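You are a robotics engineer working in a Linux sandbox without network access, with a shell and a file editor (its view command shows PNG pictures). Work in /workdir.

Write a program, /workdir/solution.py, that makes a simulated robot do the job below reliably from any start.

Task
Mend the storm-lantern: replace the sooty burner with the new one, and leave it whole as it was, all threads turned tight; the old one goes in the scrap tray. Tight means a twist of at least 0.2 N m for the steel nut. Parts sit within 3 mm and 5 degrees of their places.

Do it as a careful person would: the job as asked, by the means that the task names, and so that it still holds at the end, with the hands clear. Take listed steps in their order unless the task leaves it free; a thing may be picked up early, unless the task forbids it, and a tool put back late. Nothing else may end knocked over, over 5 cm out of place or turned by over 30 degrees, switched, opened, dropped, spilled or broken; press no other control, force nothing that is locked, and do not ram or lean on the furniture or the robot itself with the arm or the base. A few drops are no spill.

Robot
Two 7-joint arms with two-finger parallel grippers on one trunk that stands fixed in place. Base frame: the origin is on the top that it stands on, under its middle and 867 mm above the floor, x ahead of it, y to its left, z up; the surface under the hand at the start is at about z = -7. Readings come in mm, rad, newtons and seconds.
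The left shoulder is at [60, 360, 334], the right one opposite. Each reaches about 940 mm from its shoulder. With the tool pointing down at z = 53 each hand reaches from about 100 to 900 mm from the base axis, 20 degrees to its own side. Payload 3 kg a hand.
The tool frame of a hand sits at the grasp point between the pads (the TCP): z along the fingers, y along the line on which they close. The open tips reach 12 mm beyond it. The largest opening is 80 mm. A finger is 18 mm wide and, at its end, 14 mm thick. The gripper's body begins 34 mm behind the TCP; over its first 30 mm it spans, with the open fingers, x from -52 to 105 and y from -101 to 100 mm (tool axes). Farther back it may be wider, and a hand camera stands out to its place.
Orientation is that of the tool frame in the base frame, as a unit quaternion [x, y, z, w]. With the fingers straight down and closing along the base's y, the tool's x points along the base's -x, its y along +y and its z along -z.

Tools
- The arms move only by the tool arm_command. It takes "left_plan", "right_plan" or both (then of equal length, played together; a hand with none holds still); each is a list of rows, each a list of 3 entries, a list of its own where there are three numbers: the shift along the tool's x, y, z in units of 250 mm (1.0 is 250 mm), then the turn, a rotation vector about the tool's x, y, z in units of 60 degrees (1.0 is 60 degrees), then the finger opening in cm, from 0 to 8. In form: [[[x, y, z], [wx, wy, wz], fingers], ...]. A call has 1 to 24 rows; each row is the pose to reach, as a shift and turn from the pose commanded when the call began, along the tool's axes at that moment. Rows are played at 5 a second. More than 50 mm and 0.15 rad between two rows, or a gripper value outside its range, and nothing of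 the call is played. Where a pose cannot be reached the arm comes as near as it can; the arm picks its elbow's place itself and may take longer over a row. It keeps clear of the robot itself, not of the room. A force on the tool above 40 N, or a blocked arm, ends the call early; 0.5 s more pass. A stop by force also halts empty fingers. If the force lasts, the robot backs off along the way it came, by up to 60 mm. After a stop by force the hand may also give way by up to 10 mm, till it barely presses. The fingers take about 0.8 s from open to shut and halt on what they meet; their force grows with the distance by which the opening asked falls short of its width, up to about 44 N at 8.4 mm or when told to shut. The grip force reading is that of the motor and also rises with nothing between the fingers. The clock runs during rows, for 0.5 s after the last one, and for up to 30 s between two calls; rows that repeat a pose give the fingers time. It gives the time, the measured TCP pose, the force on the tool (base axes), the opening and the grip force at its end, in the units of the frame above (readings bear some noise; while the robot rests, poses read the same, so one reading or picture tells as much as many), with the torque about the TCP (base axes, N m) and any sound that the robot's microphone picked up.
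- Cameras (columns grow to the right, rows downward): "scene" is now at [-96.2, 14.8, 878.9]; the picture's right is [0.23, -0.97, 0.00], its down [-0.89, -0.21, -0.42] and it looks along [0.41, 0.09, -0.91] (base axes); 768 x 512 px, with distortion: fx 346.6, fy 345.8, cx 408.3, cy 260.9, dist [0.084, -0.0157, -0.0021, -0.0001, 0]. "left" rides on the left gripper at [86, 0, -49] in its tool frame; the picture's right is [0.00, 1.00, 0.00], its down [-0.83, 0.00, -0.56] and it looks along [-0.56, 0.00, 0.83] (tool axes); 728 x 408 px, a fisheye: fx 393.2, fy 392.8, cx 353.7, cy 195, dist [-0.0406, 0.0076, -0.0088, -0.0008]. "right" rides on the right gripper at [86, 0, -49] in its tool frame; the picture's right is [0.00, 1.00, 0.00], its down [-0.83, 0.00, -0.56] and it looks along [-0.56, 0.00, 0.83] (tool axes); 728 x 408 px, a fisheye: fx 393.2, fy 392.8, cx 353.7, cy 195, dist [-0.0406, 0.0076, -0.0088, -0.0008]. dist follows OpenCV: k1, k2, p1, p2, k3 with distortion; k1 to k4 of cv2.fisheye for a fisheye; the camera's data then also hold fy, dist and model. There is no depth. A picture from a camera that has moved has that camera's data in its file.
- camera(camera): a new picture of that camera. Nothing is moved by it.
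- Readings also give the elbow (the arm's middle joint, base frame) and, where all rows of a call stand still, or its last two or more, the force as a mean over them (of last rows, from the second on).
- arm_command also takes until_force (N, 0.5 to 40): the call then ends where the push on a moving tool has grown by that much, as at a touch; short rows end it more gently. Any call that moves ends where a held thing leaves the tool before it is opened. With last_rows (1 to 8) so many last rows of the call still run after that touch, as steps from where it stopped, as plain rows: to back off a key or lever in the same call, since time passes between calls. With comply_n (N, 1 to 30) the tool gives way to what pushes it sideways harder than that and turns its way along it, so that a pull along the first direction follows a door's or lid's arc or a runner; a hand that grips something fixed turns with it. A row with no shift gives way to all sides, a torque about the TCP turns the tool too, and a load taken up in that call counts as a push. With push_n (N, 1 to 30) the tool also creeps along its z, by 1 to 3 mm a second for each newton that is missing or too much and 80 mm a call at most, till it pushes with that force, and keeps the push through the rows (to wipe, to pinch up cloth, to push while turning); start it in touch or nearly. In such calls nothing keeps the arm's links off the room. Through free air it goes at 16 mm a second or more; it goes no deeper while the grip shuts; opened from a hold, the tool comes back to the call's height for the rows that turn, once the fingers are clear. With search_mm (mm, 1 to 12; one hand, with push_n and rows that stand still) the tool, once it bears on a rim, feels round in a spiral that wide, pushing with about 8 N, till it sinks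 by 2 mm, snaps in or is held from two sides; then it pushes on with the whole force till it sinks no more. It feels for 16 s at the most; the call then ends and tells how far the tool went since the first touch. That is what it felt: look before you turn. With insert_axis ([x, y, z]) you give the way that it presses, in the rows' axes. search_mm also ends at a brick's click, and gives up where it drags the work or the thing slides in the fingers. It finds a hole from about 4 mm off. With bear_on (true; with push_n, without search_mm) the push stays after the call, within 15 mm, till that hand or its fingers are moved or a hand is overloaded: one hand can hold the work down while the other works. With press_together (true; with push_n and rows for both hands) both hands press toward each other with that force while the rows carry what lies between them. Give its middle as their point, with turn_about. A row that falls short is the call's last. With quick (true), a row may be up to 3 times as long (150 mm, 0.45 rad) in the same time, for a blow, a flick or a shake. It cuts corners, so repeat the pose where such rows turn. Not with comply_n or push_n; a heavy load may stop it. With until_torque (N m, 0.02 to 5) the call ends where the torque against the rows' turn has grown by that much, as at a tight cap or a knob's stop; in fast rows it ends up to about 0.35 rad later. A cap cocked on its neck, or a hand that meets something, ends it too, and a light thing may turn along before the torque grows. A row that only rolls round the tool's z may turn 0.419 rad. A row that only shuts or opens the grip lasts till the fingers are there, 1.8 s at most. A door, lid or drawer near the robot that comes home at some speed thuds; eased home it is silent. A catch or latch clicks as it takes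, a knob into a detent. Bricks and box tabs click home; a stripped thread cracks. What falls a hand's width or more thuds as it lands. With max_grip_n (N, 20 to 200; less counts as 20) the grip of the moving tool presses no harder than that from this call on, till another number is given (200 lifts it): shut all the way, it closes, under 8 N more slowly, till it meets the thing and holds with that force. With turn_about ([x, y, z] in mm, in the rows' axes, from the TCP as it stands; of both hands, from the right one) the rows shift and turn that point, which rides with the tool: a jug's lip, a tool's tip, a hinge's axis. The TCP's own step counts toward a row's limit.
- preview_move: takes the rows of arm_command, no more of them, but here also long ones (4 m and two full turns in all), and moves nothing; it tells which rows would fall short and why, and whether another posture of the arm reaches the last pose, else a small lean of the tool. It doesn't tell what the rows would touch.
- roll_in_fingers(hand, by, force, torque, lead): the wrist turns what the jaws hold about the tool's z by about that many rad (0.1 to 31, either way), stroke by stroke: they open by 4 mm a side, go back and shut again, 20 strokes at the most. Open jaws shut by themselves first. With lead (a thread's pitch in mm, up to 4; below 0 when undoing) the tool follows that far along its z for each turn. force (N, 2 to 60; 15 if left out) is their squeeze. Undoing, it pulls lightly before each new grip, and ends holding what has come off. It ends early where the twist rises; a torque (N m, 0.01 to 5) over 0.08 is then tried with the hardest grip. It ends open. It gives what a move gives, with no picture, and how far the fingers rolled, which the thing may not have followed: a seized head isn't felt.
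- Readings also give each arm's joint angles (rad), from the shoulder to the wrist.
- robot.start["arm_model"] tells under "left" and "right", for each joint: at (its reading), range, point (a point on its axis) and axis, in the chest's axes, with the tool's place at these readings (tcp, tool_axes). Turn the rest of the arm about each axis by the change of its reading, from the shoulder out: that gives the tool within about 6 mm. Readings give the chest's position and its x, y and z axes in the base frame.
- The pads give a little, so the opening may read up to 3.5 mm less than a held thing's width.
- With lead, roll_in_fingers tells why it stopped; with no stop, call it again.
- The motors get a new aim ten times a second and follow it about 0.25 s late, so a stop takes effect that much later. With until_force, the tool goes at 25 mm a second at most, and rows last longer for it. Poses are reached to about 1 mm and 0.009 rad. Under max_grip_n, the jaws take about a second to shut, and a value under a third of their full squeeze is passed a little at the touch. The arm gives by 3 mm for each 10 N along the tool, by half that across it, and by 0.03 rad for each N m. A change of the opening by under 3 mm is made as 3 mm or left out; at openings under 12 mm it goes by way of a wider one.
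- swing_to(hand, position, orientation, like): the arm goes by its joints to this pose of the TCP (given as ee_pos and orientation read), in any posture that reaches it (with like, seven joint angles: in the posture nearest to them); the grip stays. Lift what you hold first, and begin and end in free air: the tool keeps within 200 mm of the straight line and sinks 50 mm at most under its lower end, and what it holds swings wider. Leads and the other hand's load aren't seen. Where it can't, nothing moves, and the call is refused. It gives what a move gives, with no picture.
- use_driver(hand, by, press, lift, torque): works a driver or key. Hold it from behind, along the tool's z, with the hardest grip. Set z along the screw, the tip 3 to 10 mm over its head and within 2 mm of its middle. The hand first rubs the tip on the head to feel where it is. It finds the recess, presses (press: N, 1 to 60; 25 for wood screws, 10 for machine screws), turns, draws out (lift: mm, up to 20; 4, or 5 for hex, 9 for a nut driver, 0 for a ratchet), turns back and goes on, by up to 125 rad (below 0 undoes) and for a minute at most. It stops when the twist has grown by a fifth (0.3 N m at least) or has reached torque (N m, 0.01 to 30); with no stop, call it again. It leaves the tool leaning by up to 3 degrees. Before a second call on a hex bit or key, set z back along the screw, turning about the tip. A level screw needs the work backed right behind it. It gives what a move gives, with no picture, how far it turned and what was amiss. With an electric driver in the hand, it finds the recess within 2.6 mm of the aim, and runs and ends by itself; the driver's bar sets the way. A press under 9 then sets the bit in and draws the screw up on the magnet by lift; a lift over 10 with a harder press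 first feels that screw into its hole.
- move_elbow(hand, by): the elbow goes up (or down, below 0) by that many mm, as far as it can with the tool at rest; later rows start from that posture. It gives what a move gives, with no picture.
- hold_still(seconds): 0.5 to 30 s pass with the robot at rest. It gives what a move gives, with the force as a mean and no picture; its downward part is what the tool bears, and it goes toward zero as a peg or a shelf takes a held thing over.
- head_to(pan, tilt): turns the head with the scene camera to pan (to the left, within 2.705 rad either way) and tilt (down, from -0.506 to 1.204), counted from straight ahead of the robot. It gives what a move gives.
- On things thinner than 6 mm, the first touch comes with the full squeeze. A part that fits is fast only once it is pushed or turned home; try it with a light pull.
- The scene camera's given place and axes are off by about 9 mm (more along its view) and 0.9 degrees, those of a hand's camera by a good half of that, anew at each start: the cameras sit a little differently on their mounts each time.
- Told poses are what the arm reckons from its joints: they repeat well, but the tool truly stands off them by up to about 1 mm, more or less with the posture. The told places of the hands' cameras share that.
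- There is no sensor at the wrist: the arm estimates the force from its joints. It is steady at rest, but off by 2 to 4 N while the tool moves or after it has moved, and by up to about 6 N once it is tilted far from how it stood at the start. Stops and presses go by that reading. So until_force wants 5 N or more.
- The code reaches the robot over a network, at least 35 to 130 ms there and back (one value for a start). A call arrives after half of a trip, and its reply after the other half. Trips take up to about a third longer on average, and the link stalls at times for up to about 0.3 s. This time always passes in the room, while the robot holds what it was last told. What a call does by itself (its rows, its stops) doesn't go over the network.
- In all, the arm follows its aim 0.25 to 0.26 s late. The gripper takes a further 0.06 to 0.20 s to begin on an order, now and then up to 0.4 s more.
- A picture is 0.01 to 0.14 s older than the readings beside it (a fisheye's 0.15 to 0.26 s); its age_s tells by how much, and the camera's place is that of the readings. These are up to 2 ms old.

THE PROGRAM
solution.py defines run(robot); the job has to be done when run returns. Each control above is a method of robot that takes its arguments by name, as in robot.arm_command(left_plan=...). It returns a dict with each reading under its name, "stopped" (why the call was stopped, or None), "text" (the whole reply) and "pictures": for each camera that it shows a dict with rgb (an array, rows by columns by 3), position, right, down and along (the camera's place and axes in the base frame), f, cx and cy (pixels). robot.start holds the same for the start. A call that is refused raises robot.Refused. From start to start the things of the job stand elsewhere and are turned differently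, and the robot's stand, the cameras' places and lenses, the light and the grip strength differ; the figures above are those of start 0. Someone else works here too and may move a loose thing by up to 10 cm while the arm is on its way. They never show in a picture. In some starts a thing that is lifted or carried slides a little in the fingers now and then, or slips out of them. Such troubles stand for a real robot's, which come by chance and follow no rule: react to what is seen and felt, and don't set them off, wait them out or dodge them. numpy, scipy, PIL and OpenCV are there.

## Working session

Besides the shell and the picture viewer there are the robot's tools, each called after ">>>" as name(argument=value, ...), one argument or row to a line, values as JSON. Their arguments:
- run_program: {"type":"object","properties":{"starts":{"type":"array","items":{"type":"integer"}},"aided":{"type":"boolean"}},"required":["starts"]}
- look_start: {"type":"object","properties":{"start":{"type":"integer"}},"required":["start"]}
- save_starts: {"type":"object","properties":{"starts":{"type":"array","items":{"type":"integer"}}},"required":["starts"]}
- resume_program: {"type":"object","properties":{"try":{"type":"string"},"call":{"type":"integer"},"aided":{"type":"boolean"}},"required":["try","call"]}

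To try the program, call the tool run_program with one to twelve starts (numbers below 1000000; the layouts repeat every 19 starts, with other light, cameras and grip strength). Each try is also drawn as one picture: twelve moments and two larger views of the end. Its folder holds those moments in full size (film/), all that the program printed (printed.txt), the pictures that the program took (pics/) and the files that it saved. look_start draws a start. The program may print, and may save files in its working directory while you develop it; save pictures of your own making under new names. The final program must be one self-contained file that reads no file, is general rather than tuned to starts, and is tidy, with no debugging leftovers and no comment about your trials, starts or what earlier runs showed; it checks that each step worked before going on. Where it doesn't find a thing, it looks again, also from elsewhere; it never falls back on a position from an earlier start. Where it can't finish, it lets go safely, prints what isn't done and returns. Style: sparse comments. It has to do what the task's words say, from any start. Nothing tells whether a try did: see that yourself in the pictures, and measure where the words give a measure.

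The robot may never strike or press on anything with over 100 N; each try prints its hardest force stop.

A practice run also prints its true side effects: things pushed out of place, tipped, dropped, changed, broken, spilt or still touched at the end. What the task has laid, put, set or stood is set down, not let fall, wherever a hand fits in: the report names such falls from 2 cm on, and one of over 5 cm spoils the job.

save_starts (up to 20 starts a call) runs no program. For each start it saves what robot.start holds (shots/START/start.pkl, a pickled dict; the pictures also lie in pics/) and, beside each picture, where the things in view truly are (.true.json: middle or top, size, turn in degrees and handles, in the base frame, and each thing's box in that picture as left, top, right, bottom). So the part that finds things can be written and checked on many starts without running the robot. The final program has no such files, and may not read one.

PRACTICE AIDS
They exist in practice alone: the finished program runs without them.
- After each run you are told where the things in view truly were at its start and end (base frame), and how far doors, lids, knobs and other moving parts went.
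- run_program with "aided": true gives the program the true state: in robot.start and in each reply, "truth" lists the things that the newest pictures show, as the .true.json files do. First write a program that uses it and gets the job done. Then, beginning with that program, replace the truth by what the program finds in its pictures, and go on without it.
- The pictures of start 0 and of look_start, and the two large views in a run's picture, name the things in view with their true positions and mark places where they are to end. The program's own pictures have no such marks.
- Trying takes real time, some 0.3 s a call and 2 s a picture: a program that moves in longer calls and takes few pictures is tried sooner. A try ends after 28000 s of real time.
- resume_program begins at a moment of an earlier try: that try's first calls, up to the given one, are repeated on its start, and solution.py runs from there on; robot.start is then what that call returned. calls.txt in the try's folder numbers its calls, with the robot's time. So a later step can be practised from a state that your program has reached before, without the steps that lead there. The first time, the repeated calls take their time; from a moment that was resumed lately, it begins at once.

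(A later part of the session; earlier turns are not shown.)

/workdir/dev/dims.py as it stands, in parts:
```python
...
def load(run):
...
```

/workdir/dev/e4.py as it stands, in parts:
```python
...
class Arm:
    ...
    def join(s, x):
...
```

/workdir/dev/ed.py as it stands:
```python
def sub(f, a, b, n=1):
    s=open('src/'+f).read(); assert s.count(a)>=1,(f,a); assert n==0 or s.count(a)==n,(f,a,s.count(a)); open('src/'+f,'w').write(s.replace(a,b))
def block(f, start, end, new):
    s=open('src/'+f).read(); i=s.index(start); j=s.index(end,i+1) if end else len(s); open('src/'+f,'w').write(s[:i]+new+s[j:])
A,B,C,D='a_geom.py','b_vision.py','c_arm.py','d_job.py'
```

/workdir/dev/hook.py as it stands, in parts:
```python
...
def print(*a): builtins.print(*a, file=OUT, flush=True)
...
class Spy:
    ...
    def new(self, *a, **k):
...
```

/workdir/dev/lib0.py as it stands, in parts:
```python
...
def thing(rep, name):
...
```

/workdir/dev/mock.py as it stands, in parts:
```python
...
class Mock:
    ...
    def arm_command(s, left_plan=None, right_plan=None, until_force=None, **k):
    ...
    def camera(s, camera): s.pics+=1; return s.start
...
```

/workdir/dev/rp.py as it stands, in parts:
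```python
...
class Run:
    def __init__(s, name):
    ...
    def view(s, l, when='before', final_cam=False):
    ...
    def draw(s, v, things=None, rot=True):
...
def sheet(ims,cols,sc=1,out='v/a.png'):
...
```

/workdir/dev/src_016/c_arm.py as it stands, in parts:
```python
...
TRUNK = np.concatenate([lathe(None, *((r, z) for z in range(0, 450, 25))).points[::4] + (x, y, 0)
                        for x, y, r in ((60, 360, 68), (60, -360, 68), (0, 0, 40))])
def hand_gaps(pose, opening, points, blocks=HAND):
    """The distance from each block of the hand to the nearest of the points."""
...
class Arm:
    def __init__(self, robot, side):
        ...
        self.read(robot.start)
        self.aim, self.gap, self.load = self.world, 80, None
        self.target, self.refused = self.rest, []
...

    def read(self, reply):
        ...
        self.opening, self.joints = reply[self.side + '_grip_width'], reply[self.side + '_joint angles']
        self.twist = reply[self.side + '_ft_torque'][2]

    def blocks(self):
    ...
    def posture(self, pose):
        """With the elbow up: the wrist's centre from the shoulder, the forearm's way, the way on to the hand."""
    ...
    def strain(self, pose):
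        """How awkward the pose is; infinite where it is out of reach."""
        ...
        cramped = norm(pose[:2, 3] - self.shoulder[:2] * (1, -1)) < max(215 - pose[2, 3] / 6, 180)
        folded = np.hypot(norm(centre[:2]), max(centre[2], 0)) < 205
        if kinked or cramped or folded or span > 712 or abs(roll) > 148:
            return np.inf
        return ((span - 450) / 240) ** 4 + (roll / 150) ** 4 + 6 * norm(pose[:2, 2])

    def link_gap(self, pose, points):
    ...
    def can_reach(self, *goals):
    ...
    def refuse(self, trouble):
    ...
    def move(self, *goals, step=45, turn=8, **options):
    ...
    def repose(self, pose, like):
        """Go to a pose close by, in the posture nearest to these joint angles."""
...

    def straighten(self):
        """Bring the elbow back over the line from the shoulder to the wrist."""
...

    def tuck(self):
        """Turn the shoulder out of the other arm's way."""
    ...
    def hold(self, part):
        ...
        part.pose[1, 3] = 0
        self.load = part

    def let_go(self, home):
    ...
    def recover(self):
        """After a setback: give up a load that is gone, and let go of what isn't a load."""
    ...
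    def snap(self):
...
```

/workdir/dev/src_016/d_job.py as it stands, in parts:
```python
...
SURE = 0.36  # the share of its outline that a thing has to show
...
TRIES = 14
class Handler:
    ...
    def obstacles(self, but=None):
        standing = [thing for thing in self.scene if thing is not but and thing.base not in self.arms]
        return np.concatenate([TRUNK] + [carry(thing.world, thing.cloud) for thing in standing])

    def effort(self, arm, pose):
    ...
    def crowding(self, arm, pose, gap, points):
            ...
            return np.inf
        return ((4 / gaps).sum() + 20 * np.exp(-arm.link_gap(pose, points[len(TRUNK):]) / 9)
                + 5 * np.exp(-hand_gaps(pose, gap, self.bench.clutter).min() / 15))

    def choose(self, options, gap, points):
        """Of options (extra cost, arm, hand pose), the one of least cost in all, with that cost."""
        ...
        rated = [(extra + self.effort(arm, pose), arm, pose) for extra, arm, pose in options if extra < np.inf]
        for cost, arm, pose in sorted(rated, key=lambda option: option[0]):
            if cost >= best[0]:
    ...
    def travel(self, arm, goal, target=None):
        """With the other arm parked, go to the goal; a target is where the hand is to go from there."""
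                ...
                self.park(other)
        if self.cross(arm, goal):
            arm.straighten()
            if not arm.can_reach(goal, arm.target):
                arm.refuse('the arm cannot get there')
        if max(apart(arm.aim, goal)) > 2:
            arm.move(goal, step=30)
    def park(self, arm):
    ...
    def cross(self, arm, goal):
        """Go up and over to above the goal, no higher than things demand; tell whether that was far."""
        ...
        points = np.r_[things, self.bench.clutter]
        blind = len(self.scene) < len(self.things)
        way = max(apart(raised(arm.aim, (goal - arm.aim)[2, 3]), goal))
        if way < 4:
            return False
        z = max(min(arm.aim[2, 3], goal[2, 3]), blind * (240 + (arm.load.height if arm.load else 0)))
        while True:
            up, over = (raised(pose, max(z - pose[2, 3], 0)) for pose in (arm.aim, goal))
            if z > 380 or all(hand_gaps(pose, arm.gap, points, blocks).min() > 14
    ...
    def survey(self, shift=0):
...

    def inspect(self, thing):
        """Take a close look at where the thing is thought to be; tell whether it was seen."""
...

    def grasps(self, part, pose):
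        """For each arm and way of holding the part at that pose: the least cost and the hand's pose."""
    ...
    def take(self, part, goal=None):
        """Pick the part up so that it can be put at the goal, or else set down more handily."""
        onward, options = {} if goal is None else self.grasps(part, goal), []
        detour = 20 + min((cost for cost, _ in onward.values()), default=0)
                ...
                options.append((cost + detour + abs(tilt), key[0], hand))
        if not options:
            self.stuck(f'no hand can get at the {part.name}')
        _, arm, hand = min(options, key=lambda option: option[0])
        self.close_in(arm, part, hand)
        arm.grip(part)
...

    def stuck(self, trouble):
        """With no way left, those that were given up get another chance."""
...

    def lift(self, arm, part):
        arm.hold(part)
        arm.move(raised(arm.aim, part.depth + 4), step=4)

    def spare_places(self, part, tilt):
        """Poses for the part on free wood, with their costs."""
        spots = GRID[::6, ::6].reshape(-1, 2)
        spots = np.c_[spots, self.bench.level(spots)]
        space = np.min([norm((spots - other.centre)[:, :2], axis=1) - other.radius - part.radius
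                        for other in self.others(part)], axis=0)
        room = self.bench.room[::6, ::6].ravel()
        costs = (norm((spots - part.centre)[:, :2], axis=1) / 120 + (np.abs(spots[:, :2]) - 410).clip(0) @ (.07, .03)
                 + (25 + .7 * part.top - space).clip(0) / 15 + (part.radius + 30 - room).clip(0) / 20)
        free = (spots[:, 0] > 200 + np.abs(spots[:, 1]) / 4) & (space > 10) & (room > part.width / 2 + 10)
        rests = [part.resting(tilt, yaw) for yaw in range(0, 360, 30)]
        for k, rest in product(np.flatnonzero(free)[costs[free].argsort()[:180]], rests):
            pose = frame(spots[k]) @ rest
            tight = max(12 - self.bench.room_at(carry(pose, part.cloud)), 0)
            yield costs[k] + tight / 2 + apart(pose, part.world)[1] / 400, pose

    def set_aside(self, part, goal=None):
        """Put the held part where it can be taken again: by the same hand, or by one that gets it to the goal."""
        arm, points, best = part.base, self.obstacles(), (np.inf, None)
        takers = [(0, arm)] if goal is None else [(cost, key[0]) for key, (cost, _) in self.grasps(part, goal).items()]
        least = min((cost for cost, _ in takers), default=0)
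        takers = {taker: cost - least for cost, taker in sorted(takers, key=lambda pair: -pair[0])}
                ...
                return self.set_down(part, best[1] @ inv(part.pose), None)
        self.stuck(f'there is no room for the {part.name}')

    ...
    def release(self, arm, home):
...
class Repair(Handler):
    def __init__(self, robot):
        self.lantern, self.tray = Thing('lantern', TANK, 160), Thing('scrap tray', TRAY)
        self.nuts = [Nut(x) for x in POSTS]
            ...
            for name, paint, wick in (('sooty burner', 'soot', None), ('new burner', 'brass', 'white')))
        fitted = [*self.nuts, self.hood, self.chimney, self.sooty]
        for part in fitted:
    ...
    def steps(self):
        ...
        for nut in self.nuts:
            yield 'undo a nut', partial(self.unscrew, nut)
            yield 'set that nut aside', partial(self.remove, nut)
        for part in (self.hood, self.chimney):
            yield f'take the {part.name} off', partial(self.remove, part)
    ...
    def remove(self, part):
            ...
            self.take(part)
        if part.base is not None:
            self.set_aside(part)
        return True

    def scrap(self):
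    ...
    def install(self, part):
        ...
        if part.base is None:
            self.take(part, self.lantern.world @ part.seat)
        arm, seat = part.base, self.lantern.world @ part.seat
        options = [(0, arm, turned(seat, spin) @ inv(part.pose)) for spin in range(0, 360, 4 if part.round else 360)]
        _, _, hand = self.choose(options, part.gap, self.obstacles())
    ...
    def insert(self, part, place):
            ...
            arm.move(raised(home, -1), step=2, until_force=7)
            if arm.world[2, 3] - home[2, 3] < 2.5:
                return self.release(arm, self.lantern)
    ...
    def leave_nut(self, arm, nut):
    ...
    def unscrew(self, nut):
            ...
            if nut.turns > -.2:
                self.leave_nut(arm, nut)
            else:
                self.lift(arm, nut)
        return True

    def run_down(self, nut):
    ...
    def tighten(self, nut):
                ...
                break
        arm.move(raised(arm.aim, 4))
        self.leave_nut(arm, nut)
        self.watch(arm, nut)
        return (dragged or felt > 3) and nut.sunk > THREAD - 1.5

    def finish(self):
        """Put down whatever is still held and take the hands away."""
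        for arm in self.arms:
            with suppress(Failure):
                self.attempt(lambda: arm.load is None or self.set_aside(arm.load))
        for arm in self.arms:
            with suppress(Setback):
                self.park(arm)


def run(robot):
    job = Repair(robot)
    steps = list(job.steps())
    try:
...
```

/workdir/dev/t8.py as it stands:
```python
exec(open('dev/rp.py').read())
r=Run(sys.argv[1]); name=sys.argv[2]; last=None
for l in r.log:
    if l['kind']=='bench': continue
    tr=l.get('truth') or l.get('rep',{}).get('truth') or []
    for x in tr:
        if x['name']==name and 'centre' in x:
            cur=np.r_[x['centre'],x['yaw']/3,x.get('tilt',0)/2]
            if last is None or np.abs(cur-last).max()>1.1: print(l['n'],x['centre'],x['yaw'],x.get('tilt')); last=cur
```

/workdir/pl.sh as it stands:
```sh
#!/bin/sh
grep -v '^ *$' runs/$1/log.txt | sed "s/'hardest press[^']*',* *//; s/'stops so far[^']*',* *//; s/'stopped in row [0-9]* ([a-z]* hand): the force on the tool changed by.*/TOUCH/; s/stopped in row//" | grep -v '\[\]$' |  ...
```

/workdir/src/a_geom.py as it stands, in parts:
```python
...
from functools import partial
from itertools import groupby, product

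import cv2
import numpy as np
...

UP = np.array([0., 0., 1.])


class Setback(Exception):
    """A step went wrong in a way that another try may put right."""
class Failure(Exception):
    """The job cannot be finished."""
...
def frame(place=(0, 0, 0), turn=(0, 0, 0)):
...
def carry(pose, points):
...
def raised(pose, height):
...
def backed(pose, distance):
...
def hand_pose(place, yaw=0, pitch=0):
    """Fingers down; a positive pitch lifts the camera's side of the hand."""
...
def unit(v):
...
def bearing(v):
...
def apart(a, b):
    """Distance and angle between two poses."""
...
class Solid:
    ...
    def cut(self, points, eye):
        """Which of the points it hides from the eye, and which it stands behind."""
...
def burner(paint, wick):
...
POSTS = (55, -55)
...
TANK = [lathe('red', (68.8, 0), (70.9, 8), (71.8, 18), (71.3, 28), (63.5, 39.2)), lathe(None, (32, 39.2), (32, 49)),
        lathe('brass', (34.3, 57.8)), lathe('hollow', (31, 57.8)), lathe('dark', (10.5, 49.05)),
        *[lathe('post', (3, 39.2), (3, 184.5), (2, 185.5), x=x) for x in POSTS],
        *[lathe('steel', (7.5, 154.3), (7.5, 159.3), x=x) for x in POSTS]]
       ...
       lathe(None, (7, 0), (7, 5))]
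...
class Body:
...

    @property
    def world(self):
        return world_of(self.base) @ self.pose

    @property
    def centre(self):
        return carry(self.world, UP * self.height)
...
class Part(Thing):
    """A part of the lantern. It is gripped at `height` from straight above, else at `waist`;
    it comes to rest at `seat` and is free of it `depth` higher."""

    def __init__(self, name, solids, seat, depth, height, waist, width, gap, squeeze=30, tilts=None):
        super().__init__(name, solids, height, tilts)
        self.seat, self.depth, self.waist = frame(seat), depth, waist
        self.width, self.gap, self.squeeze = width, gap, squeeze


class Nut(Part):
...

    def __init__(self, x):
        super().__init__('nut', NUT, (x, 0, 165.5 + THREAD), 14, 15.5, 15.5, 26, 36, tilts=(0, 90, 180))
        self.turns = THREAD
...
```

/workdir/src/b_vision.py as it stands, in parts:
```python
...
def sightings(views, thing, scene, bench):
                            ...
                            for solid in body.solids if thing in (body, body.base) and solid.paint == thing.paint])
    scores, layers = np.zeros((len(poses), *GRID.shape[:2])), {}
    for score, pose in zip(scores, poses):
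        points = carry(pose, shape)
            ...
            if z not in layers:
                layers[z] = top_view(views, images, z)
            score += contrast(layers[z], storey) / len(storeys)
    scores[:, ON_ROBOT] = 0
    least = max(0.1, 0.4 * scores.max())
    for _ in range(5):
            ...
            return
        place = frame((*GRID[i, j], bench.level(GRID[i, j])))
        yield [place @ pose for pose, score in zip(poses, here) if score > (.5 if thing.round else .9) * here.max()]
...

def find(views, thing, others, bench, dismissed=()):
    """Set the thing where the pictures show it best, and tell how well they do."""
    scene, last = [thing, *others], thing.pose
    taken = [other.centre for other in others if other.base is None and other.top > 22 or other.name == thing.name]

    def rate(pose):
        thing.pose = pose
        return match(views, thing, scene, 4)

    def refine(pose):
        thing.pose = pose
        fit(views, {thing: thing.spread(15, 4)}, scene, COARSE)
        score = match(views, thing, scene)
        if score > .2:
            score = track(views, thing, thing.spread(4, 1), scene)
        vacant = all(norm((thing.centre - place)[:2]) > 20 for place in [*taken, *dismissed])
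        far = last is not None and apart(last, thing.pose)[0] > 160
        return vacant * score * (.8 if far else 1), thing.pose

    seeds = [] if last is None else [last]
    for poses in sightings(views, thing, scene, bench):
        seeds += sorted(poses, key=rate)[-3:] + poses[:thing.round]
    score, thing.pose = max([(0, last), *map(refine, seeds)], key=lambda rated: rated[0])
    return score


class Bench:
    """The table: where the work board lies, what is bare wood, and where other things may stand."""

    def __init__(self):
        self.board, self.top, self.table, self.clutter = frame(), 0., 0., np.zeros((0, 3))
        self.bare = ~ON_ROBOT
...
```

View /workdir/v/a.png

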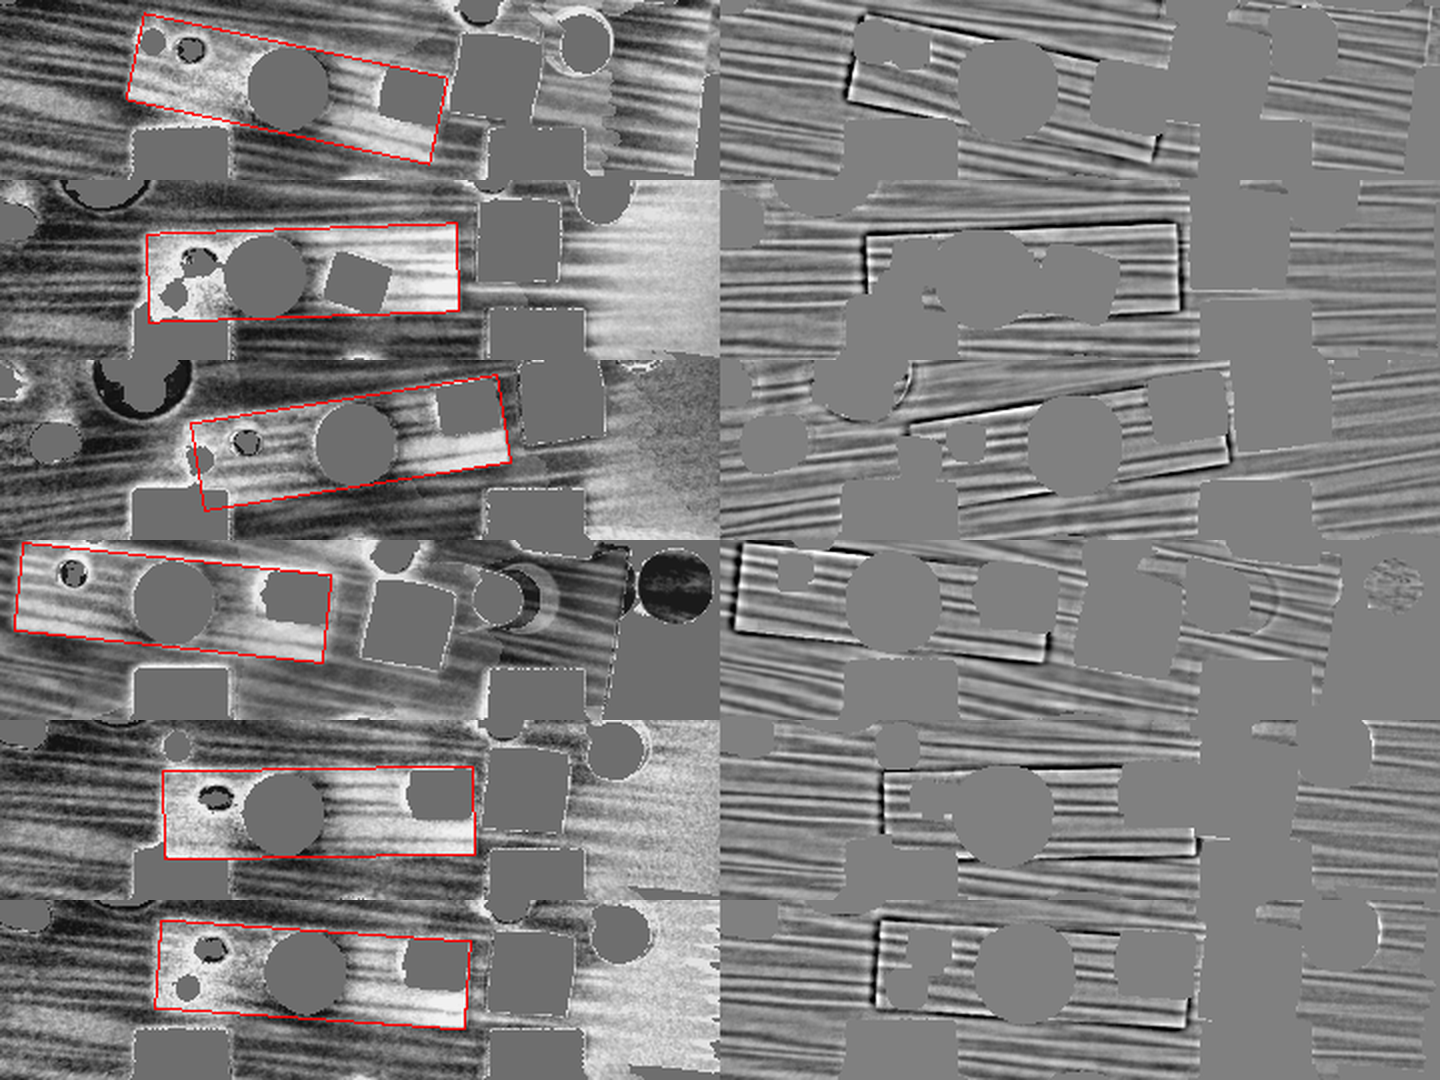

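```bash
cd /workdir && cat > dev/e1.py <<'E'
exec(open('dev/ed.py').read())
sub(A,'''    @property
    def tilt(self):''','''    @property
    def bulk(self):
        return carry(self.world, self.solids[0].middle)

    @property
    def tilt(self):''')
sub(A,'''    it comes to rest at `seat` and is free of it `depth` higher."""
''','''    it comes to rest at `seat` on its `home` and is free of it `depth` higher."""
''')
sub(A,'''    def __init__(self, name, solids, seat, depth, height, waist, width, gap, squeeze=30, tilts=None):
        super().__init__(name, solids, height, tilts)
        self.seat, self.depth, self.waist = frame(seat), depth, waist
        self.width, self.gap, self.squeeze = width, gap, squeeze
''','''    def __init__(self, name, solids, home, seat, depth, height, waist, width, gap, squeeze=30, tilts=None):
        super().__init__(name, solids, height, tilts)
        self.home, self.seat, self.depth, self.waist = home, frame(seat), depth, waist
        self.width, self.gap, self.squeeze = width, gap, squeeze

    @property
    def goal(self):
        return self.home.world @ self.seat

    @property
    def seated(self):
        off = (self.world - self.goal)[:3, 3]
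        return norm(off[:2]) < 4 and -9 < off[2] < 4.5 and self.tilt < 6
''')
sub(A,'''    def __init__(self, x):
        super().__init__('nut', NUT, (x,''','''    def __init__(self, home, x):
        super().__init__('nut', NUT, home, (x,''')

sub(B,'''    scores, layers = np.zeros((len(poses), *GRID.shape[:2])), {}
''','''    scores, layers, ground = np.zeros((len(poses), *GRID.shape[:2])), {}, bench.level(GRID, scene[1:])
''')
sub(B,"layers[z] = top_view(views, images, z)","layers[z] = top_view(views, images, ground + z)")
sub(B,"    scores[:, ON_ROBOT] = 0\n","    scores *= np.where(bench.bare, 1, .5 * ~ON_ROBOT)\n")
sub(B,"bench.level(GRID[i, j])))","ground[i, j]))")
block(B,'def find(','class Bench','''def find(views, thing, others, bench, dismissed=()):
    """Set the thing where the pictures show it best, and tell how well they do."""
    scene, last, loose = [thing, *others], thing.pose, isinstance(thing, Part)
    taken = [*dismissed, *(other.bulk for other in others if loose and isinstance(other, Part))]

    def rate(pose):
        thing.pose = pose
        return match(views, thing, scene, 4)

    def refine(pose):
        thing.pose = pose
        fit(views, {thing: thing.spread(15, 4)}, scene, COARSE)
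        score = match(views, thing, scene)
        if score > .2:
            score = track(views, thing, thing.spread(4, 1), scene)
        if loose and .2 < score < .5 and len(views) == 1:
            level = score, thing.pose
            askew = track(views, thing, (4, 4, 4, 15, 15, 15), scene) - .15, thing.pose
            score, thing.pose = max(level, askew, key=FIRST)
        vacant = all(norm(thing.bulk - place) > 22 for place in taken)
        far = last is not None and norm((last - thing.pose)[:2, 3]) > 200
        return vacant * score * (.7 if far else 1), thing.pose

    seeds = [] if last is None else [last, thing.goal] if loose else [last]
    for poses in sightings(views, thing, scene, bench):
        seeds += sorted(poses, key=rate)[-3:] + poses[:thing.round]
    score, thing.pose = max([(0, last), *map(refine, seeds)], key=FIRST)
    return score


''')
sub(A,"from itertools import groupby, product\n","from itertools import groupby, product\nfrom operator import itemgetter\n")
sub(A,"UP = np.array([0., 0., 1.])\n","UP = np.array([0., 0., 1.])\nFIRST = itemgetter(0)\n")

sub(C,"        self.twist = reply[self.side + '_ft_torque'][2]\n","        self.twist, self.elbow = reply[self.side + '_ft_torque'][2], reply[self.side + '_elbow'] - self.shoulder\n")
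sub(C,'''        folded = np.hypot(norm(centre[:2]), max(centre[2], 0)) < 205
        if kinked or cramped or folded or span > 712 or abs(roll) > 148:
            return np.inf
        return ((span - 450) / 240) ** 4 + (roll / 150) ** 4 + 6 * norm(pose[:2, 2])
''','''        fold = 205 - np.hypot(norm(centre[:2]), max(centre[2], 0))
        if kinked or cramped or fold > 0 or span > 712 or abs(roll) > 148:
            return np.inf
        return ((span - 450) / 240) ** 4 + 10 * np.exp(fold / 20) + (roll / 150) ** 4 + 6 * norm(pose[:2, 2])
''')
block(C,'    def straighten(','    def tuck(','''    def straighten(self, leeway):
        """Bring the elbow back over the line from the shoulder to the wrist."""
        out = unit(self.posture(self.aim)[0] * (1, 1, 0))
        if abs(self.joints[2]) > leeway:
            like = np.array(self.joints)
            like[0], like[2] = -self.sign * np.radians(bearing(out)), 0
            if self.strain(raised(self.aim, 30)) < np.inf:
                self.move(raised(self.aim, 30))
            self.repose(self.aim, like)
        if abs(self.joints[2]) > .9 and abs(np.cross(out, self.elbow)[2]) > 130:
            self.refuse('the arm would have to twist')

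''')
sub(C,"        self.load = part\n","        self.load, self.grasp = part, part.pose\n")
sub(C,"self.aim, self.gap, self.load = self.world, 80, None","self.aim, self.gap, self.load, self.grasp = self.world, 80, None, None")

sub(D,"[carry(thing.world, thing.cloud) for thing in standing]","[thing.points for thing in standing]")
sub(D,'''        return ((4 / gaps).sum() + 20 * np.exp(-arm.link_gap(pose, points[len(TRUNK):]) / 9)
                + 5 * np.exp(-hand_gaps(pose, gap, self.bench.clutter).min() / 15))
''','''        links = arm.link_gap(pose, points[len(TRUNK):])
        clutter = min(*hand_gaps(pose, gap, self.bench.clutter), arm.link_gap(pose, self.bench.clutter))
        return (4 / gaps).sum() + 20 * np.exp(-links / 9) + 18 * np.exp(-clutter / 22)
''')
sub(D,"key=lambda option: option[0])","key=FIRST)",0)
sub(D,'''        if self.cross(arm, goal):
            arm.straighten()
            if not arm.can_reach(goal, arm.target):
                arm.refuse('the arm cannot get there')
''','''        far = self.cross(arm, goal)
        arm.straighten(.35 if far else .9)
        if far and not arm.can_reach(goal, arm.target):
            arm.refuse('the arm cannot get there')
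''')
sub(D,'''        blind = len(self.scene) < len(self.things)
        way = max(apart(raised(arm.aim, (goal - arm.aim)[2, 3]), goal))
        if way < 4:
            return False
        z = max(min(arm.aim[2, 3], goal[2, 3]), blind * (240 + (arm.load.height if arm.load else 0)))
''','''        way = max(apart(raised(arm.aim, (goal - arm.aim)[2, 3]), goal))
        if way < 4:
            return False
        least = 240 if len(self.scene) < len(self.things) else 170 if way > 60 else -np.inf
        z = max(min(arm.aim[2, 3], goal[2, 3]), least + (arm.load.height if arm.load else 0))
''')
block(D,'    def inspect(','    def grasps(','''    def look_at(self, thing):
        """A picture from close by of where the thing is thought to be, if a free hand can take one."""
        target, others = np.r_[thing.centre[:2], thing.points[:, 2].max()], self.others(thing)

        def hidden(eye):
            return np.any([solid.cut(carry(inv(other.world), thing.points[::12]), carry(inv(other.world), eye))[0]
                           for other in others if other.base is not thing for solid in other.solids], axis=0).mean()

        options = []
        for arm, yaw, pitch, distance in product(self.arms, range(0, 360, 20), (-20, 0, 25, 50), (130, 185, 240)):
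            pose = backed(hand_pose(target, yaw, pitch), distance)
            if not arm.load and self.effort(arm, pose) < np.inf:
                options.append((distance / 30 + 15 * hidden((pose @ arm.camera.pose)[:3, 3]), arm, pose))
        _, arm, pose = self.choose(options, 80, self.obstacles(thing))
        if arm is None:
            return []
        arm.gap = 80
        self.travel(arm, pose)
        return [arm.snap()]

    def locate(self, thing, views=None):
        """Look for a thing where it was last, then all over the table; only a close look settles it."""
        for shift in (0, 1, -1):
            dismissed = []
            for _ in range(4):
                if thing.pose is not None:
                    place, close = thing.bulk, self.look_at(thing)
                    seen = close and find(close, thing, self.others(thing), self.bench, dismissed) > SURE
                    if seen and norm(thing.bulk - place) < 60:
                        thing.lost = False
                        if isinstance(thing, Part) and thing.seated:
                            thing.attach(thing.home)
                        return
                    dismissed.append(place)
                    if seen:
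                        continue
                views = views or self.survey(shift)
                if not find(views, thing, self.others(thing), self.bench, dismissed):
                    thing.pose = None
            views = None
        raise Failure(f'the {thing.name} was not found')

    def watch(self, arm, thing):
        """Bring what the hand holds, a thing and what it stands on up to date with a new picture."""
        views = [arm.snap()]
        if arm.load:
            self.follow_load(views, arm.load)
        if thing.base is None:
            self.follow(views, thing)
        elif thing is not arm.load:
            self.follow(views, thing.base)
            if track(views, thing, thing.spread(1, 2), self.scene) < SURE / 2:
                thing.attach(None)
                thing.lost = True
                raise Setback(f'the {thing.name} is not in its place')

    def follow(self, views, thing):
        before, rise = thing.pose, 2
        if thing.solids is TANK and abs(self.bench.top - before[2, 3]) < 5:
            thing.pose, rise = raised(before, self.bench.top - before[2, 3]), .1
        if track(views, thing, thing.spread(3, rise), self.scene) < SURE:
            thing.lost, thing.pose = True, before
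            if find(views, thing, self.others(thing), self.bench) < SURE:
                thing.pose = before
            raise Setback(f'the {thing.name} is not where it was')
        if max(apart(before, thing.pose)) > 8:
            raise Setback(f'the {thing.name} has moved')

    def follow_load(self, views, part):
        """A held part may slide, or swivel between the pads."""
        held = part.pose
        best, spread = (SURE / 2, held), (4, .1, 2 if part.paint == 'glass' else 4, .3, 6, .3 if part.round else 4)
        for angle in sorted(range(-90, 91, 15), key=abs):
            part.pose = frame(turn=(0, angle, 0)) @ held
            best = max(best, (track(views, part, spread, self.scene) - .1 * bool(angle), part.pose), key=FIRST)
            if best[0] > SURE:
                break
        part.pose = best[1]
        if apart(held, part.pose)[1] > 8:
            raise Setback(f'the {part.name} has turned in the fingers')

''')
sub(D,'''        onward, options = {} if goal''','''        self.unload()
        onward, options = {} if goal''')
sub(D,'''        if not options:
            self.stuck(f'no hand can get at the {part.name}')
''','''        if not options:
            self.make_way(part)
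            self.stuck(f'no hand can get at the {part.name}')
''')
sub(D,'''    def stuck(self''','''    def unload(self):
        for arm in self.arms:
            if arm.load:
                self.set_aside(arm.load)

    def make_way(self, part):
        """Move a bigger part that stands close by."""
        near = [other for other in self.others(part) if isinstance(other, Part) and other.base is None
                and other.width > part.width and norm((other.bulk - part.bulk)[:2]) < 130]
        if near:
            self.take(min(near, key=lambda other: norm(other.bulk - part.bulk)))
            self.unload()

    def stuck(self''')
block(D,'    def lift(','    def set_aside(','''    def lift(self, arm, part):
        """Draw the gripped part up, and see that what it sat on stays behind."""
        home, start = part.base, arm.aim
        arm.hold(part)
        arm.move(raised(start, part.depth + 4), step=4)
        if home and track([arm.snap()], home, home.spread(3, .1), self.scene) < SURE:
            arm.move(start, step=4)
            self.release(arm, home)
            raise Setback(f'the {part.name} did not come free')

    def spare_places(self, part, tilt):
        """Poses for the part on free wood on or near the board, with their costs."""
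        room = self.bench.room(self.others(part))
        spots, space = GRID[::5, ::5].reshape(-1, 2), room[::5, ::5].ravel()
        edge, foot = self.bench.overhang(spots), max(part.width, part.top * bool(tilt)) / 2
        costs = (norm(spots - part.centre[:2], axis=1) / 120 + edge.clip(0) / 50
                 + (25 + .7 * part.top + part.radius - space).clip(0) / 15)
        free = (spots[:, 0] > 200 + np.abs(spots[:, 1]) / 4) & (np.minimum(space, np.abs(edge)) > foot + 9)
        rests = [part.resting(tilt, yaw) for yaw in range(0, 360, 30)]
        for k, rest in product(np.flatnonzero(free)[costs[free].argsort()[:180]], rests):
            pose = frame((*spots[k], self.bench.level(spots[k]))) @ rest
            if sample(room, cells(carry(pose, part.cloud))[None]).min() > 10:
                yield costs[k] + apart(pose, part.world)[1] / 400, pose

''')
sub(D,'''        self.stuck(f'there is no room''','''        part.pose = arm.grasp  # the table will right a part that has swivelled
        self.stuck(f'there is no room''')
block(D,"        self.lantern, self.tray = Thing(","        fitted = [",'''        lantern = self.lantern = Thing('lantern', TANK, 160)
        self.tray, self.nuts = Thing('scrap tray', TRAY), [Nut(lantern, x) for x in POSTS]
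        self.hood = Part('hood', HOOD, lantern, (0, 0, 151.5), 26, 16.5, 16.5, 65, 80)
        self.chimney = Part('chimney', CHIMNEY, lantern, (0, 0, 49), 9, 101, 95, 55, 80, squeeze=20, tilts=(0, 90))
        self.sooty, self.new = (
            Part(name, burner(paint, wick), lantern, (0, 0, 39), 10, 32, 20, 33, 48, tilts=(0, 51, 90, 121))
            for name, paint, wick in (('sooty burner', 'soot', None), ('new burner', 'brass', 'white')))
''')
sub(D,'''            yield 'undo a nut', partial(self.unscrew, nut)
            yield 'set that nut aside', partial(self.remove, nut)
''','''            yield 'undo a nut and set it aside', partial(self.unscrew, nut)
''')
sub(D,'''                self.lift(arm, nut)
        return True
''','''                self.lift(arm, nut)
        return self.remove(nut)
''')
sub(D,'''        if part.base is not None:
            self.set_aside(part)
        return True
''','''        self.unload()
        return True
''')
sub(D,'''            self.take(part, self.lantern.world @ part.seat)
        arm, seat = part.base, self.lantern.world @ part.seat
''','''            self.take(part, part.goal)
        arm, seat = part.base, part.goal
''')
sub(D,"home[2, 3] < 2.5:","home[2, 3] < 4.5:")
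sub(D,'''        arm.move(raised(arm.aim, 4))
        self.leave_nut(arm, nut)
''','''        self.leave_nut(arm, nut)
''')
block(D,"    def finish(","def run(",'''    def finish(self):
        """Put down whatever is still held and take the hands away."""
        for _ in range(TRIES):
            with suppress(Setback):
                for arm in self.arms:
                    arm.recover()
                self.unload()
        for arm in 2 * self.arms:
            with suppress(Setback):
                self.park(arm)


''')
E
python3 dev/e1.py && python3 - <<'E'
exec(open('/workdir/dev/rp.py').read())
for name,ns in (('016_start25',None),('016_start19',None)):
    r=Run(name); out=[]
    for l in [l for l in r.pics if 'after' in l][-9:]:
        v=r.view(l,'after'); j=r.job; n=len(outline(v,j.new,j.scene)[0]); m=match([v],j.new,j.scene); t=track([v],j.new,j.new.spread(1,1),j.scene)
        out.append('#%d n%d %.2f %.2f'%(l['n'],n,m,t))
    print(name,out)
E
```

```text
016_start25 ['#588 n0 0.00 0.00', '#598 n0 0.00 0.00', '#606 n0 0.00 0.00', '#616 n0 0.00 0.00', '#648 n35 0.47 0.47', '#655 n0 0.00 0.00', '#687 n35 0.19 0.26', '#693 n0 0.00 0.00', '#723 n43 0.15 0.33']
016_start19 ['#649 n0 0.00 0.00', '#659 n0 0.00 0.00', '#669 n0 0.00 0.00', '#679 n0 0.00 0.00', '#687 n0 0.00 0.00', '#695 n0 0.00 0.00', '#763 n30 0.15 0.16', '#769 n11 0.19 0.22', '#807 n39 0.24 0.27']
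```

```bash
cd /workdir && python3 - <<'E'
exec(open('/workdir/dev/rp.py').read())
ims=[]
for s in (25,19,21,22,28,29,34,35,36):
    r=Run(f'016_start{s}'); c=0
    for l in [l for l in r.pics if 'after' in l][-9:][::-1]:
        v=r.view(l,'after'); j=r.job; n=len(outline(v,j.new,j.scene)[0])
        if n<30 or c>(2 if s==25 else 0): continue
        c+=1; m=match([v],j.new,j.scene); u,w=v.project(j.new.bulk).astype(int)
        box=(u-60,w-60,u+60,w+60); a=Image.fromarray(v.lens['rgb']).crop(box); b=r.draw(v,[j.new],rot=False).crop(box)
        t=track([v],j.new,j.new.spread(1,1),j.scene)
        ImageDraw.Draw(b).text((2,2),'%d %.2f %.2f'%(s,m,t),fill=(255,255,0)); ims+=[a,b]
sheet(ims,6,2)
E
```

```text
(no output)
```

View /workdir/v/a.png

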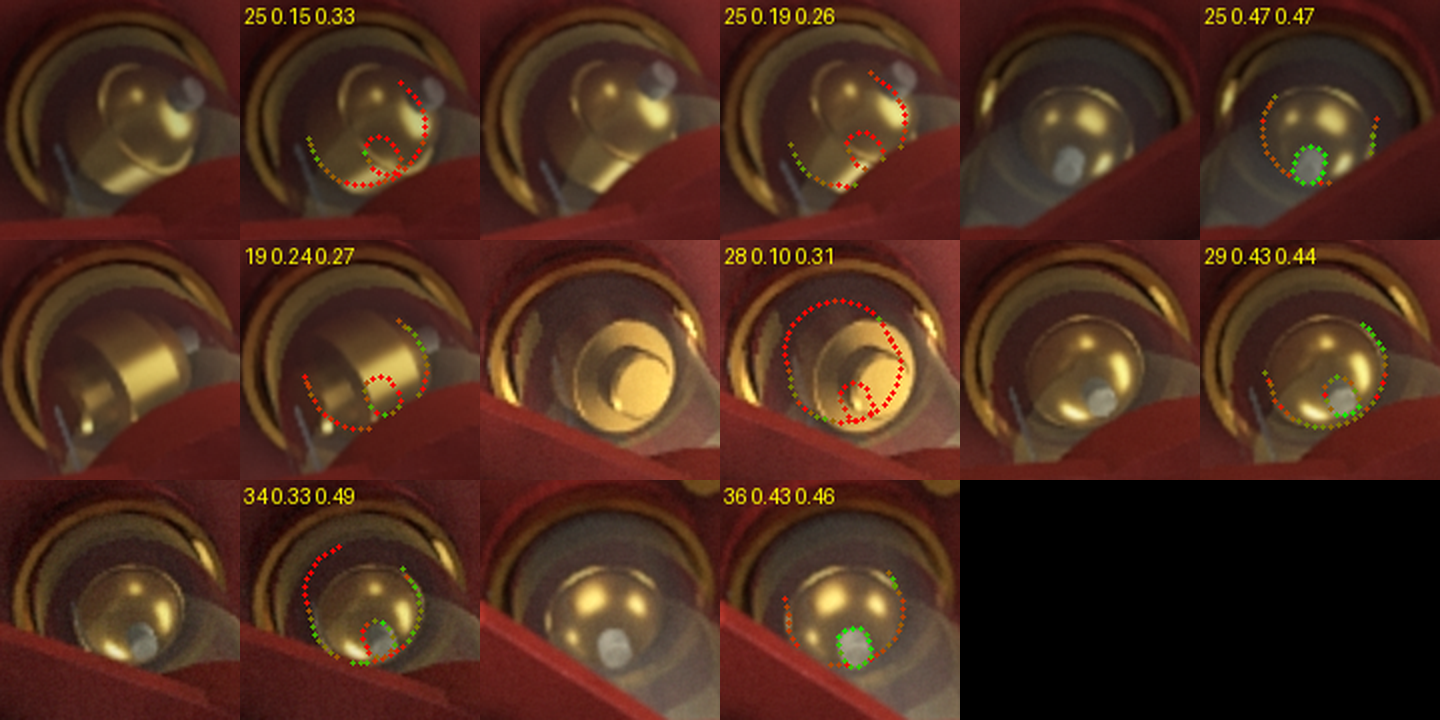

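```bash
cd /workdir && for s in 19 21 22 28 29 31 34 35 36; do echo == $s; python3 dev/t8.py 016_start$s 'new burner' | tail -5 | tr '\n' ';'; echo; done; cat > dev/t11.py <<'E'
exec(open('dev/rp.py').read())
r=Run(sys.argv[1]); a,b=map(int,sys.argv[2:4])
for l in r.log:
    if l['kind']=='call' and a<=l['n']<=b:
        s=l['side']; rep=l['rep']; row=l['args'][s+'_plan'][-1]
        print(l['n'],np.array(row[0])*250,np.array(row[1])[2:]*60,row[2],'f',rep[s+'_wrist_force'],'t',rep[s+'_ft_torque'],'w',rep[s+'_grip_width'],' '.join('%s%s y%d t%d'%(x['name'][-4:],np.array(x['centre'],int),x['yaw'],x['tilt']) for x in rep['truth'] if x['name'] in('new burner','red lantern tank')))
E
```

```text
== 19
425 [243.0, 141.0, 64.0] 163.0 0;491 [242.0, 140.0, 64.0] -79.0 113;522 [243.0, 140.0, 64.0] -75.0 113;732 [242.0, 142.0, 64.0] -75.0 113;756 [244.0, 142.0, 64.0] -75.0 113;
== 21
335 [234.0, -166.0, 81.0] 101.0 1;336 [234.0, -167.0, 66.0] 101.0 1;437 [235.0, -165.0, 65.0] 99.0 0;465 [238.0, -164.0, 65.0] 99.0 0;648 [238.0, -166.0, 65.0] 98.0 0;
== 22
366 [275.0, 105.0, 86.0] 156.0 0;367 [275.0, 106.0, 82.0] 156.0 0;368 [274.0, 105.0, 80.0] 156.0 0;369 [275.0, 106.0, 66.0] 156.0 0;687 [275.0, 108.0, 66.0] 155.0 0;
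== 28
356 [240.0, -229.0, 82.0] -31.0 1;357 [241.0, -229.0, 70.0] -31.0 0;523 [243.0, -228.0, 70.0] -33.0 0;686 [255.0, -225.0, 69.0] -96.0 158;722 [263.0, -221.0, 69.0] -105.0 159;
== 29
370 [240.0, -115.0, 88.0] 31.0 0;373 [239.0, -115.0, 85.0] 31.0 1;374 [239.0, -114.0, 81.0] 31.0 1;375 [239.0, -115.0, 69.0] 31.0 0;745 [237.0, -117.0, 69.0] 27.0 0;
== 31
665 [220.0, -136.0, 70.0] -55.0 0;690 [218.0, -136.0, 69.0] -58.0 0;745 [217.0, -138.0, 69.0] -58.0 0;838 [219.0, -139.0, 69.0] -56.0 0;918 [213.0, -140.0, 69.0] -65.0 0;
== 34
490 [231.0, 152.0, 84.0] 126.0 0;491 [231.0, 152.0, 66.0] 126.0 0;603 [231.0, 154.0, 66.0] 126.0 0;720 [231.0, 152.0, 66.0] 126.0 0;838 [226.0, 154.0, 66.0] 120.0 0;
== 35
720 [295.0, 376.0, 65.0] 80.0 0;797 [295.0, 378.0, 65.0] 81.0 0;1021 [297.0, 378.0, 65.0] 81.0 0;1029 [301.0, 378.0, 65.0] 77.0 0;1105 [299.0, 379.0, 65.0] 75.0 0;
== 36
387 [250.0, 9.0, 76.0] 51.0 0;388 [251.0, 9.0, 74.0] 51.0 0;389 [250.0, 9.0, 61.0] 51.0 0;638 [250.0, 11.0, 61.0] 49.0 0;783 [250.0, 13.0, 61.0] 49.0 0;
```

```bash
cd /workdir && python3 dev/t11.py 016_start19 484 493; ./pl.sh 016_start19 200 | grep -A3 -E 'watch #48[0-9]'; python3 dev/t11.py 016_start28 680 687; python3 dev/t11.py 016_start25 680 687; grep -n "^ *49[01]" runs/016_start19/calls.txt | cut -c1-200
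```

```text
486 [-0.  -0.6 35.1] [-0.4] 1.2 f [0.8, 0.5, -0.9] t [-0.05, 0.03, -0.02] w 25.8 tank[242 142  95] y-102 t0 rner[243 141  64] y163 t0
488 [0.4 0.  2.1] [0.3] 1.2 f [1.6, 0.0, -1.2] t [0.05, 0.03, 0.05] w 25.8 tank[242 142  95] y-102 t0 rner[243 141  64] y163 t0
489 [0.6 0.8 1.6] [0.] 1.2 f [1.9, -0.2, -1.0] t [-0.02, -0.08, 0.04] w 25.8 tank[242 142  95] y-102 t0 rner[243 141  64] y163 t0
490 [-0.3  0.3  3.1] [0.] 1.2 f [1.8, -0.7, -0.4] t [0.01, 0.05, 0.04] w 25.8 tank[242 142  95] y-102 t0 rner[243 141  64] y163 t0
491 [ 0.2 -0.3 16.4] [0.] 1.2 f [2.4, -3.9, 2.0] t [-0.07, 0.21, 0.16] w 25.8 tank[242 141  95] y-102 t0 rner[242 140  64] y-79 t113
492 [ 0. -0.  0.] [0.] 3.6 f [3.0, 0.1, -0.7] t [-0.17, 0.2, 0.17] w 35.6 tank[242 141  95] y-102 t0 rner[242 140  64] y-79 t113
493 [  0.   0. -36.] [0.] 3.6 f [1.8, 0.7, -0.6] t [-0.17, 0.04, -0.13] w 35.6 tank[242 141  95] y-102 t0 rner[242 140  64] y-79 t113
 788.1 watch #485 r lantern [242 142 95] err [0. -0.4 -0.9] yaw -102 e0.3 s0.66 | nut [253 196 239] err [-0.6 -0.3 -1.3] tilt 1/1 s0.62 rel [-0.7 -0.1 -0.2]
 789.8 watch #487 r lantern [242 142 95] err [0.3 0. -0.9] yaw -102 e0.0 s0.61 | nut [253 196 203] err [-0.7 0. -0.6] tilt 1/1 s0.73 rel [-0.5 -0.1 -0.2]
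 798.8 watch #494 r lantern [242 141 95] err [0.7 0.6 -0.9] yaw -102 e0.2 s0.62 | nut [254 195 181] err [0.2 0.1 -0.3] tilt 1/0 s0.73 rel [54.7 -0.1 187.3]
 800.9 watch #496 r lantern [242 141 95] err [0.5 0.6 -0.9] yaw -102 e0.1 s0.67 | nut [254 195 181] err [0. 0.4 0.1] tilt 1/0 s0.83 rel [55. -0. 187.7]
 807.9 grip #501 r [254.1 195.7 188.9] off [0.2 0.3 -0.2] yaw 264 lean 0 w 26.5 gf 19.2 f [1.9 1.1 -0.9] elb 612 nut [254 195 181] err [0. 0.4 0.1] tilt 1/0
680 [-0.  0. -0.] [8.] 1.2 f [-1.2, 0.8, 7.1] t [-0.09, 0.13, 0.44] w 25.8 tank[ 244 -228  101] y-70 t0 rner[ 244 -228   70] y-33 t0
682 [-0.  0.  0.] [8.] 1.2 f [-1.6, 2.1, 9.5] t [0.04, 0.15, 0.29] w 26.0 tank[ 244 -228  101] y-70 t0 rner[ 244 -228   70] y-34 t0
684 [ 0.  0. -4.] [-0.] 1.2 f [-1.8, -1.3, 1.9] t [-0.06, 0.15, 0.17] w 26.0 tank[ 244 -228  101] y-70 t0 rner[ 244 -228   70] y-34 t0
685 [0. 0. 0.] [-0.] 3.6 f [0.3, -4.9, 1.9] t [0.0, 0.14, 0.13] w 35.6 tank[ 244 -228  101] y-70 t0 rner[ 244 -228   71] y-34 t0
686 [  0.   0. -36.] [-0.] 3.6 f [-1.3, 0.5, 0.8] t [-0.07, 0.07, -0.01] w 36.1 tank[ 253 -225  101] y-67 t0 rner[ 255 -225   69] y-96 t158
680 [ 0. -0.  0.] [8.] 1.2 f [2.4, -2.1, 9.7] t [-0.11, -0.11, 0.07] w 25.6 tank[291 -78  97] y-94 t0 rner[292 -78  67] y22 t0
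682 [ 0. -0.  0.] [8.] 1.2 f [1.3, -5.8, 9.6] t [0.11, 0.03, 0.29] w 25.6 tank[290 -78  97] y-94 t0 rner[291 -78  67] y21 t0
684 [ 0. -0. -4.] [-0.] 1.2 f [3.7, 0.0, -0.4] t [-0.01, 0.24, 0.25] w 25.6 tank[290 -78  97] y-94 t0 rner[291 -78  67] y21 t0
685 [0. 0. 0.] [-0.] 3.6 f [1.7, 3.6, -1.8] t [0.12, 0.06, 0.07] w 35.0 tank[290 -79  98] y-94 t0 rner[290 -78  67] y21 t0
686 [  0.   0. -36.] [-0.] 3.6 f [0.7, -0.5, -0.8] t [0.2, 0.0, 0.04] w 35.5 tank[291 -86  97] y-94 t0 rner[295 -89  72] y51 t54
490:490 801.0 s camera
491:491 802.5 s arm_command
```

```bash
cd /workdir && sed -n 478,490p runs/016_start19/calls.txt; python3 - <<'E'
import pickle,numpy as np
L=pickle.load(open('runs/016_start19/log.pkl','rb'))
for l in L:
    if l['kind']=='call' and l['n'] in (490,491): print(l['n'],l['rep']['clock'],l['rep']['right_ee_pos'],[ (x['centre'],x['tilt']) for x in l['rep']['truth'] if x['name']=='steel nut'], l['rep']['text'][-200:])
a=[l for l in L if l['kind']=='call' and l['n']==491][0]['args']
open('solution.py','w').write('''
import numpy as np
def run(robot):
    a=%r
    end=np.array(a['right_plan'][-1][0])
    for k in range(11):
        rep=robot.arm_command(right_plan=[[(end/11).tolist(),[0,0,0],1.2]])
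        print(rep['right_ee_pos'],rep['right_wrist_force'],[(x['name'][-4:],x['centre'],x['tilt']) for x in rep['truth'] if x['name'] in('new burner','red lantern tank')])
'''%a)
E
```

```text
478 788.1 s preview_move
479 788.2 s camera
480 789.8 s arm_command
481 789.9 s camera
482 791.3 s arm_command
483 792.3 s arm_command
484 793.2 s arm_command
485 795.8 s arm_command
486 797.4 s arm_command
487 798.8 s arm_command
488 798.8 s camera
489 800.9 s arm_command
490 801.0 s camera
490 793.2 [254.2, 195.7, 203.6] [([254.0, 196.0, 196.0], 1), ([372.0, -95.0, 1.0], 0)] 16.0]
right joints allow a turn about the tool's z of: [5.061, -1.222]
chest position: [-0.0, -0.1, 334.0]
chest axes: [[1.0, 0.0, 0.0], [0.0, 1.0, 0.0], [0.0, 0.0, 1.0]]
head pan, tilt: [0.25, 1.075]
491 795.8 [254.2, 195.4, 188.4] [([254.0, 195.0, 181.0], 0), ([372.0, -95.0, 1.0], 0)] 12.0]
right joints allow a turn about the tool's z of: [5.061, -1.222]
chest position: [-0.0, -0.1, 334.0]
chest axes: [[1.0, 0.0, 0.0], [0.0, 1.0, 0.0], [0.0, 0.0, 1.0]]
head pan, tilt: [0.25, 1.075]
```

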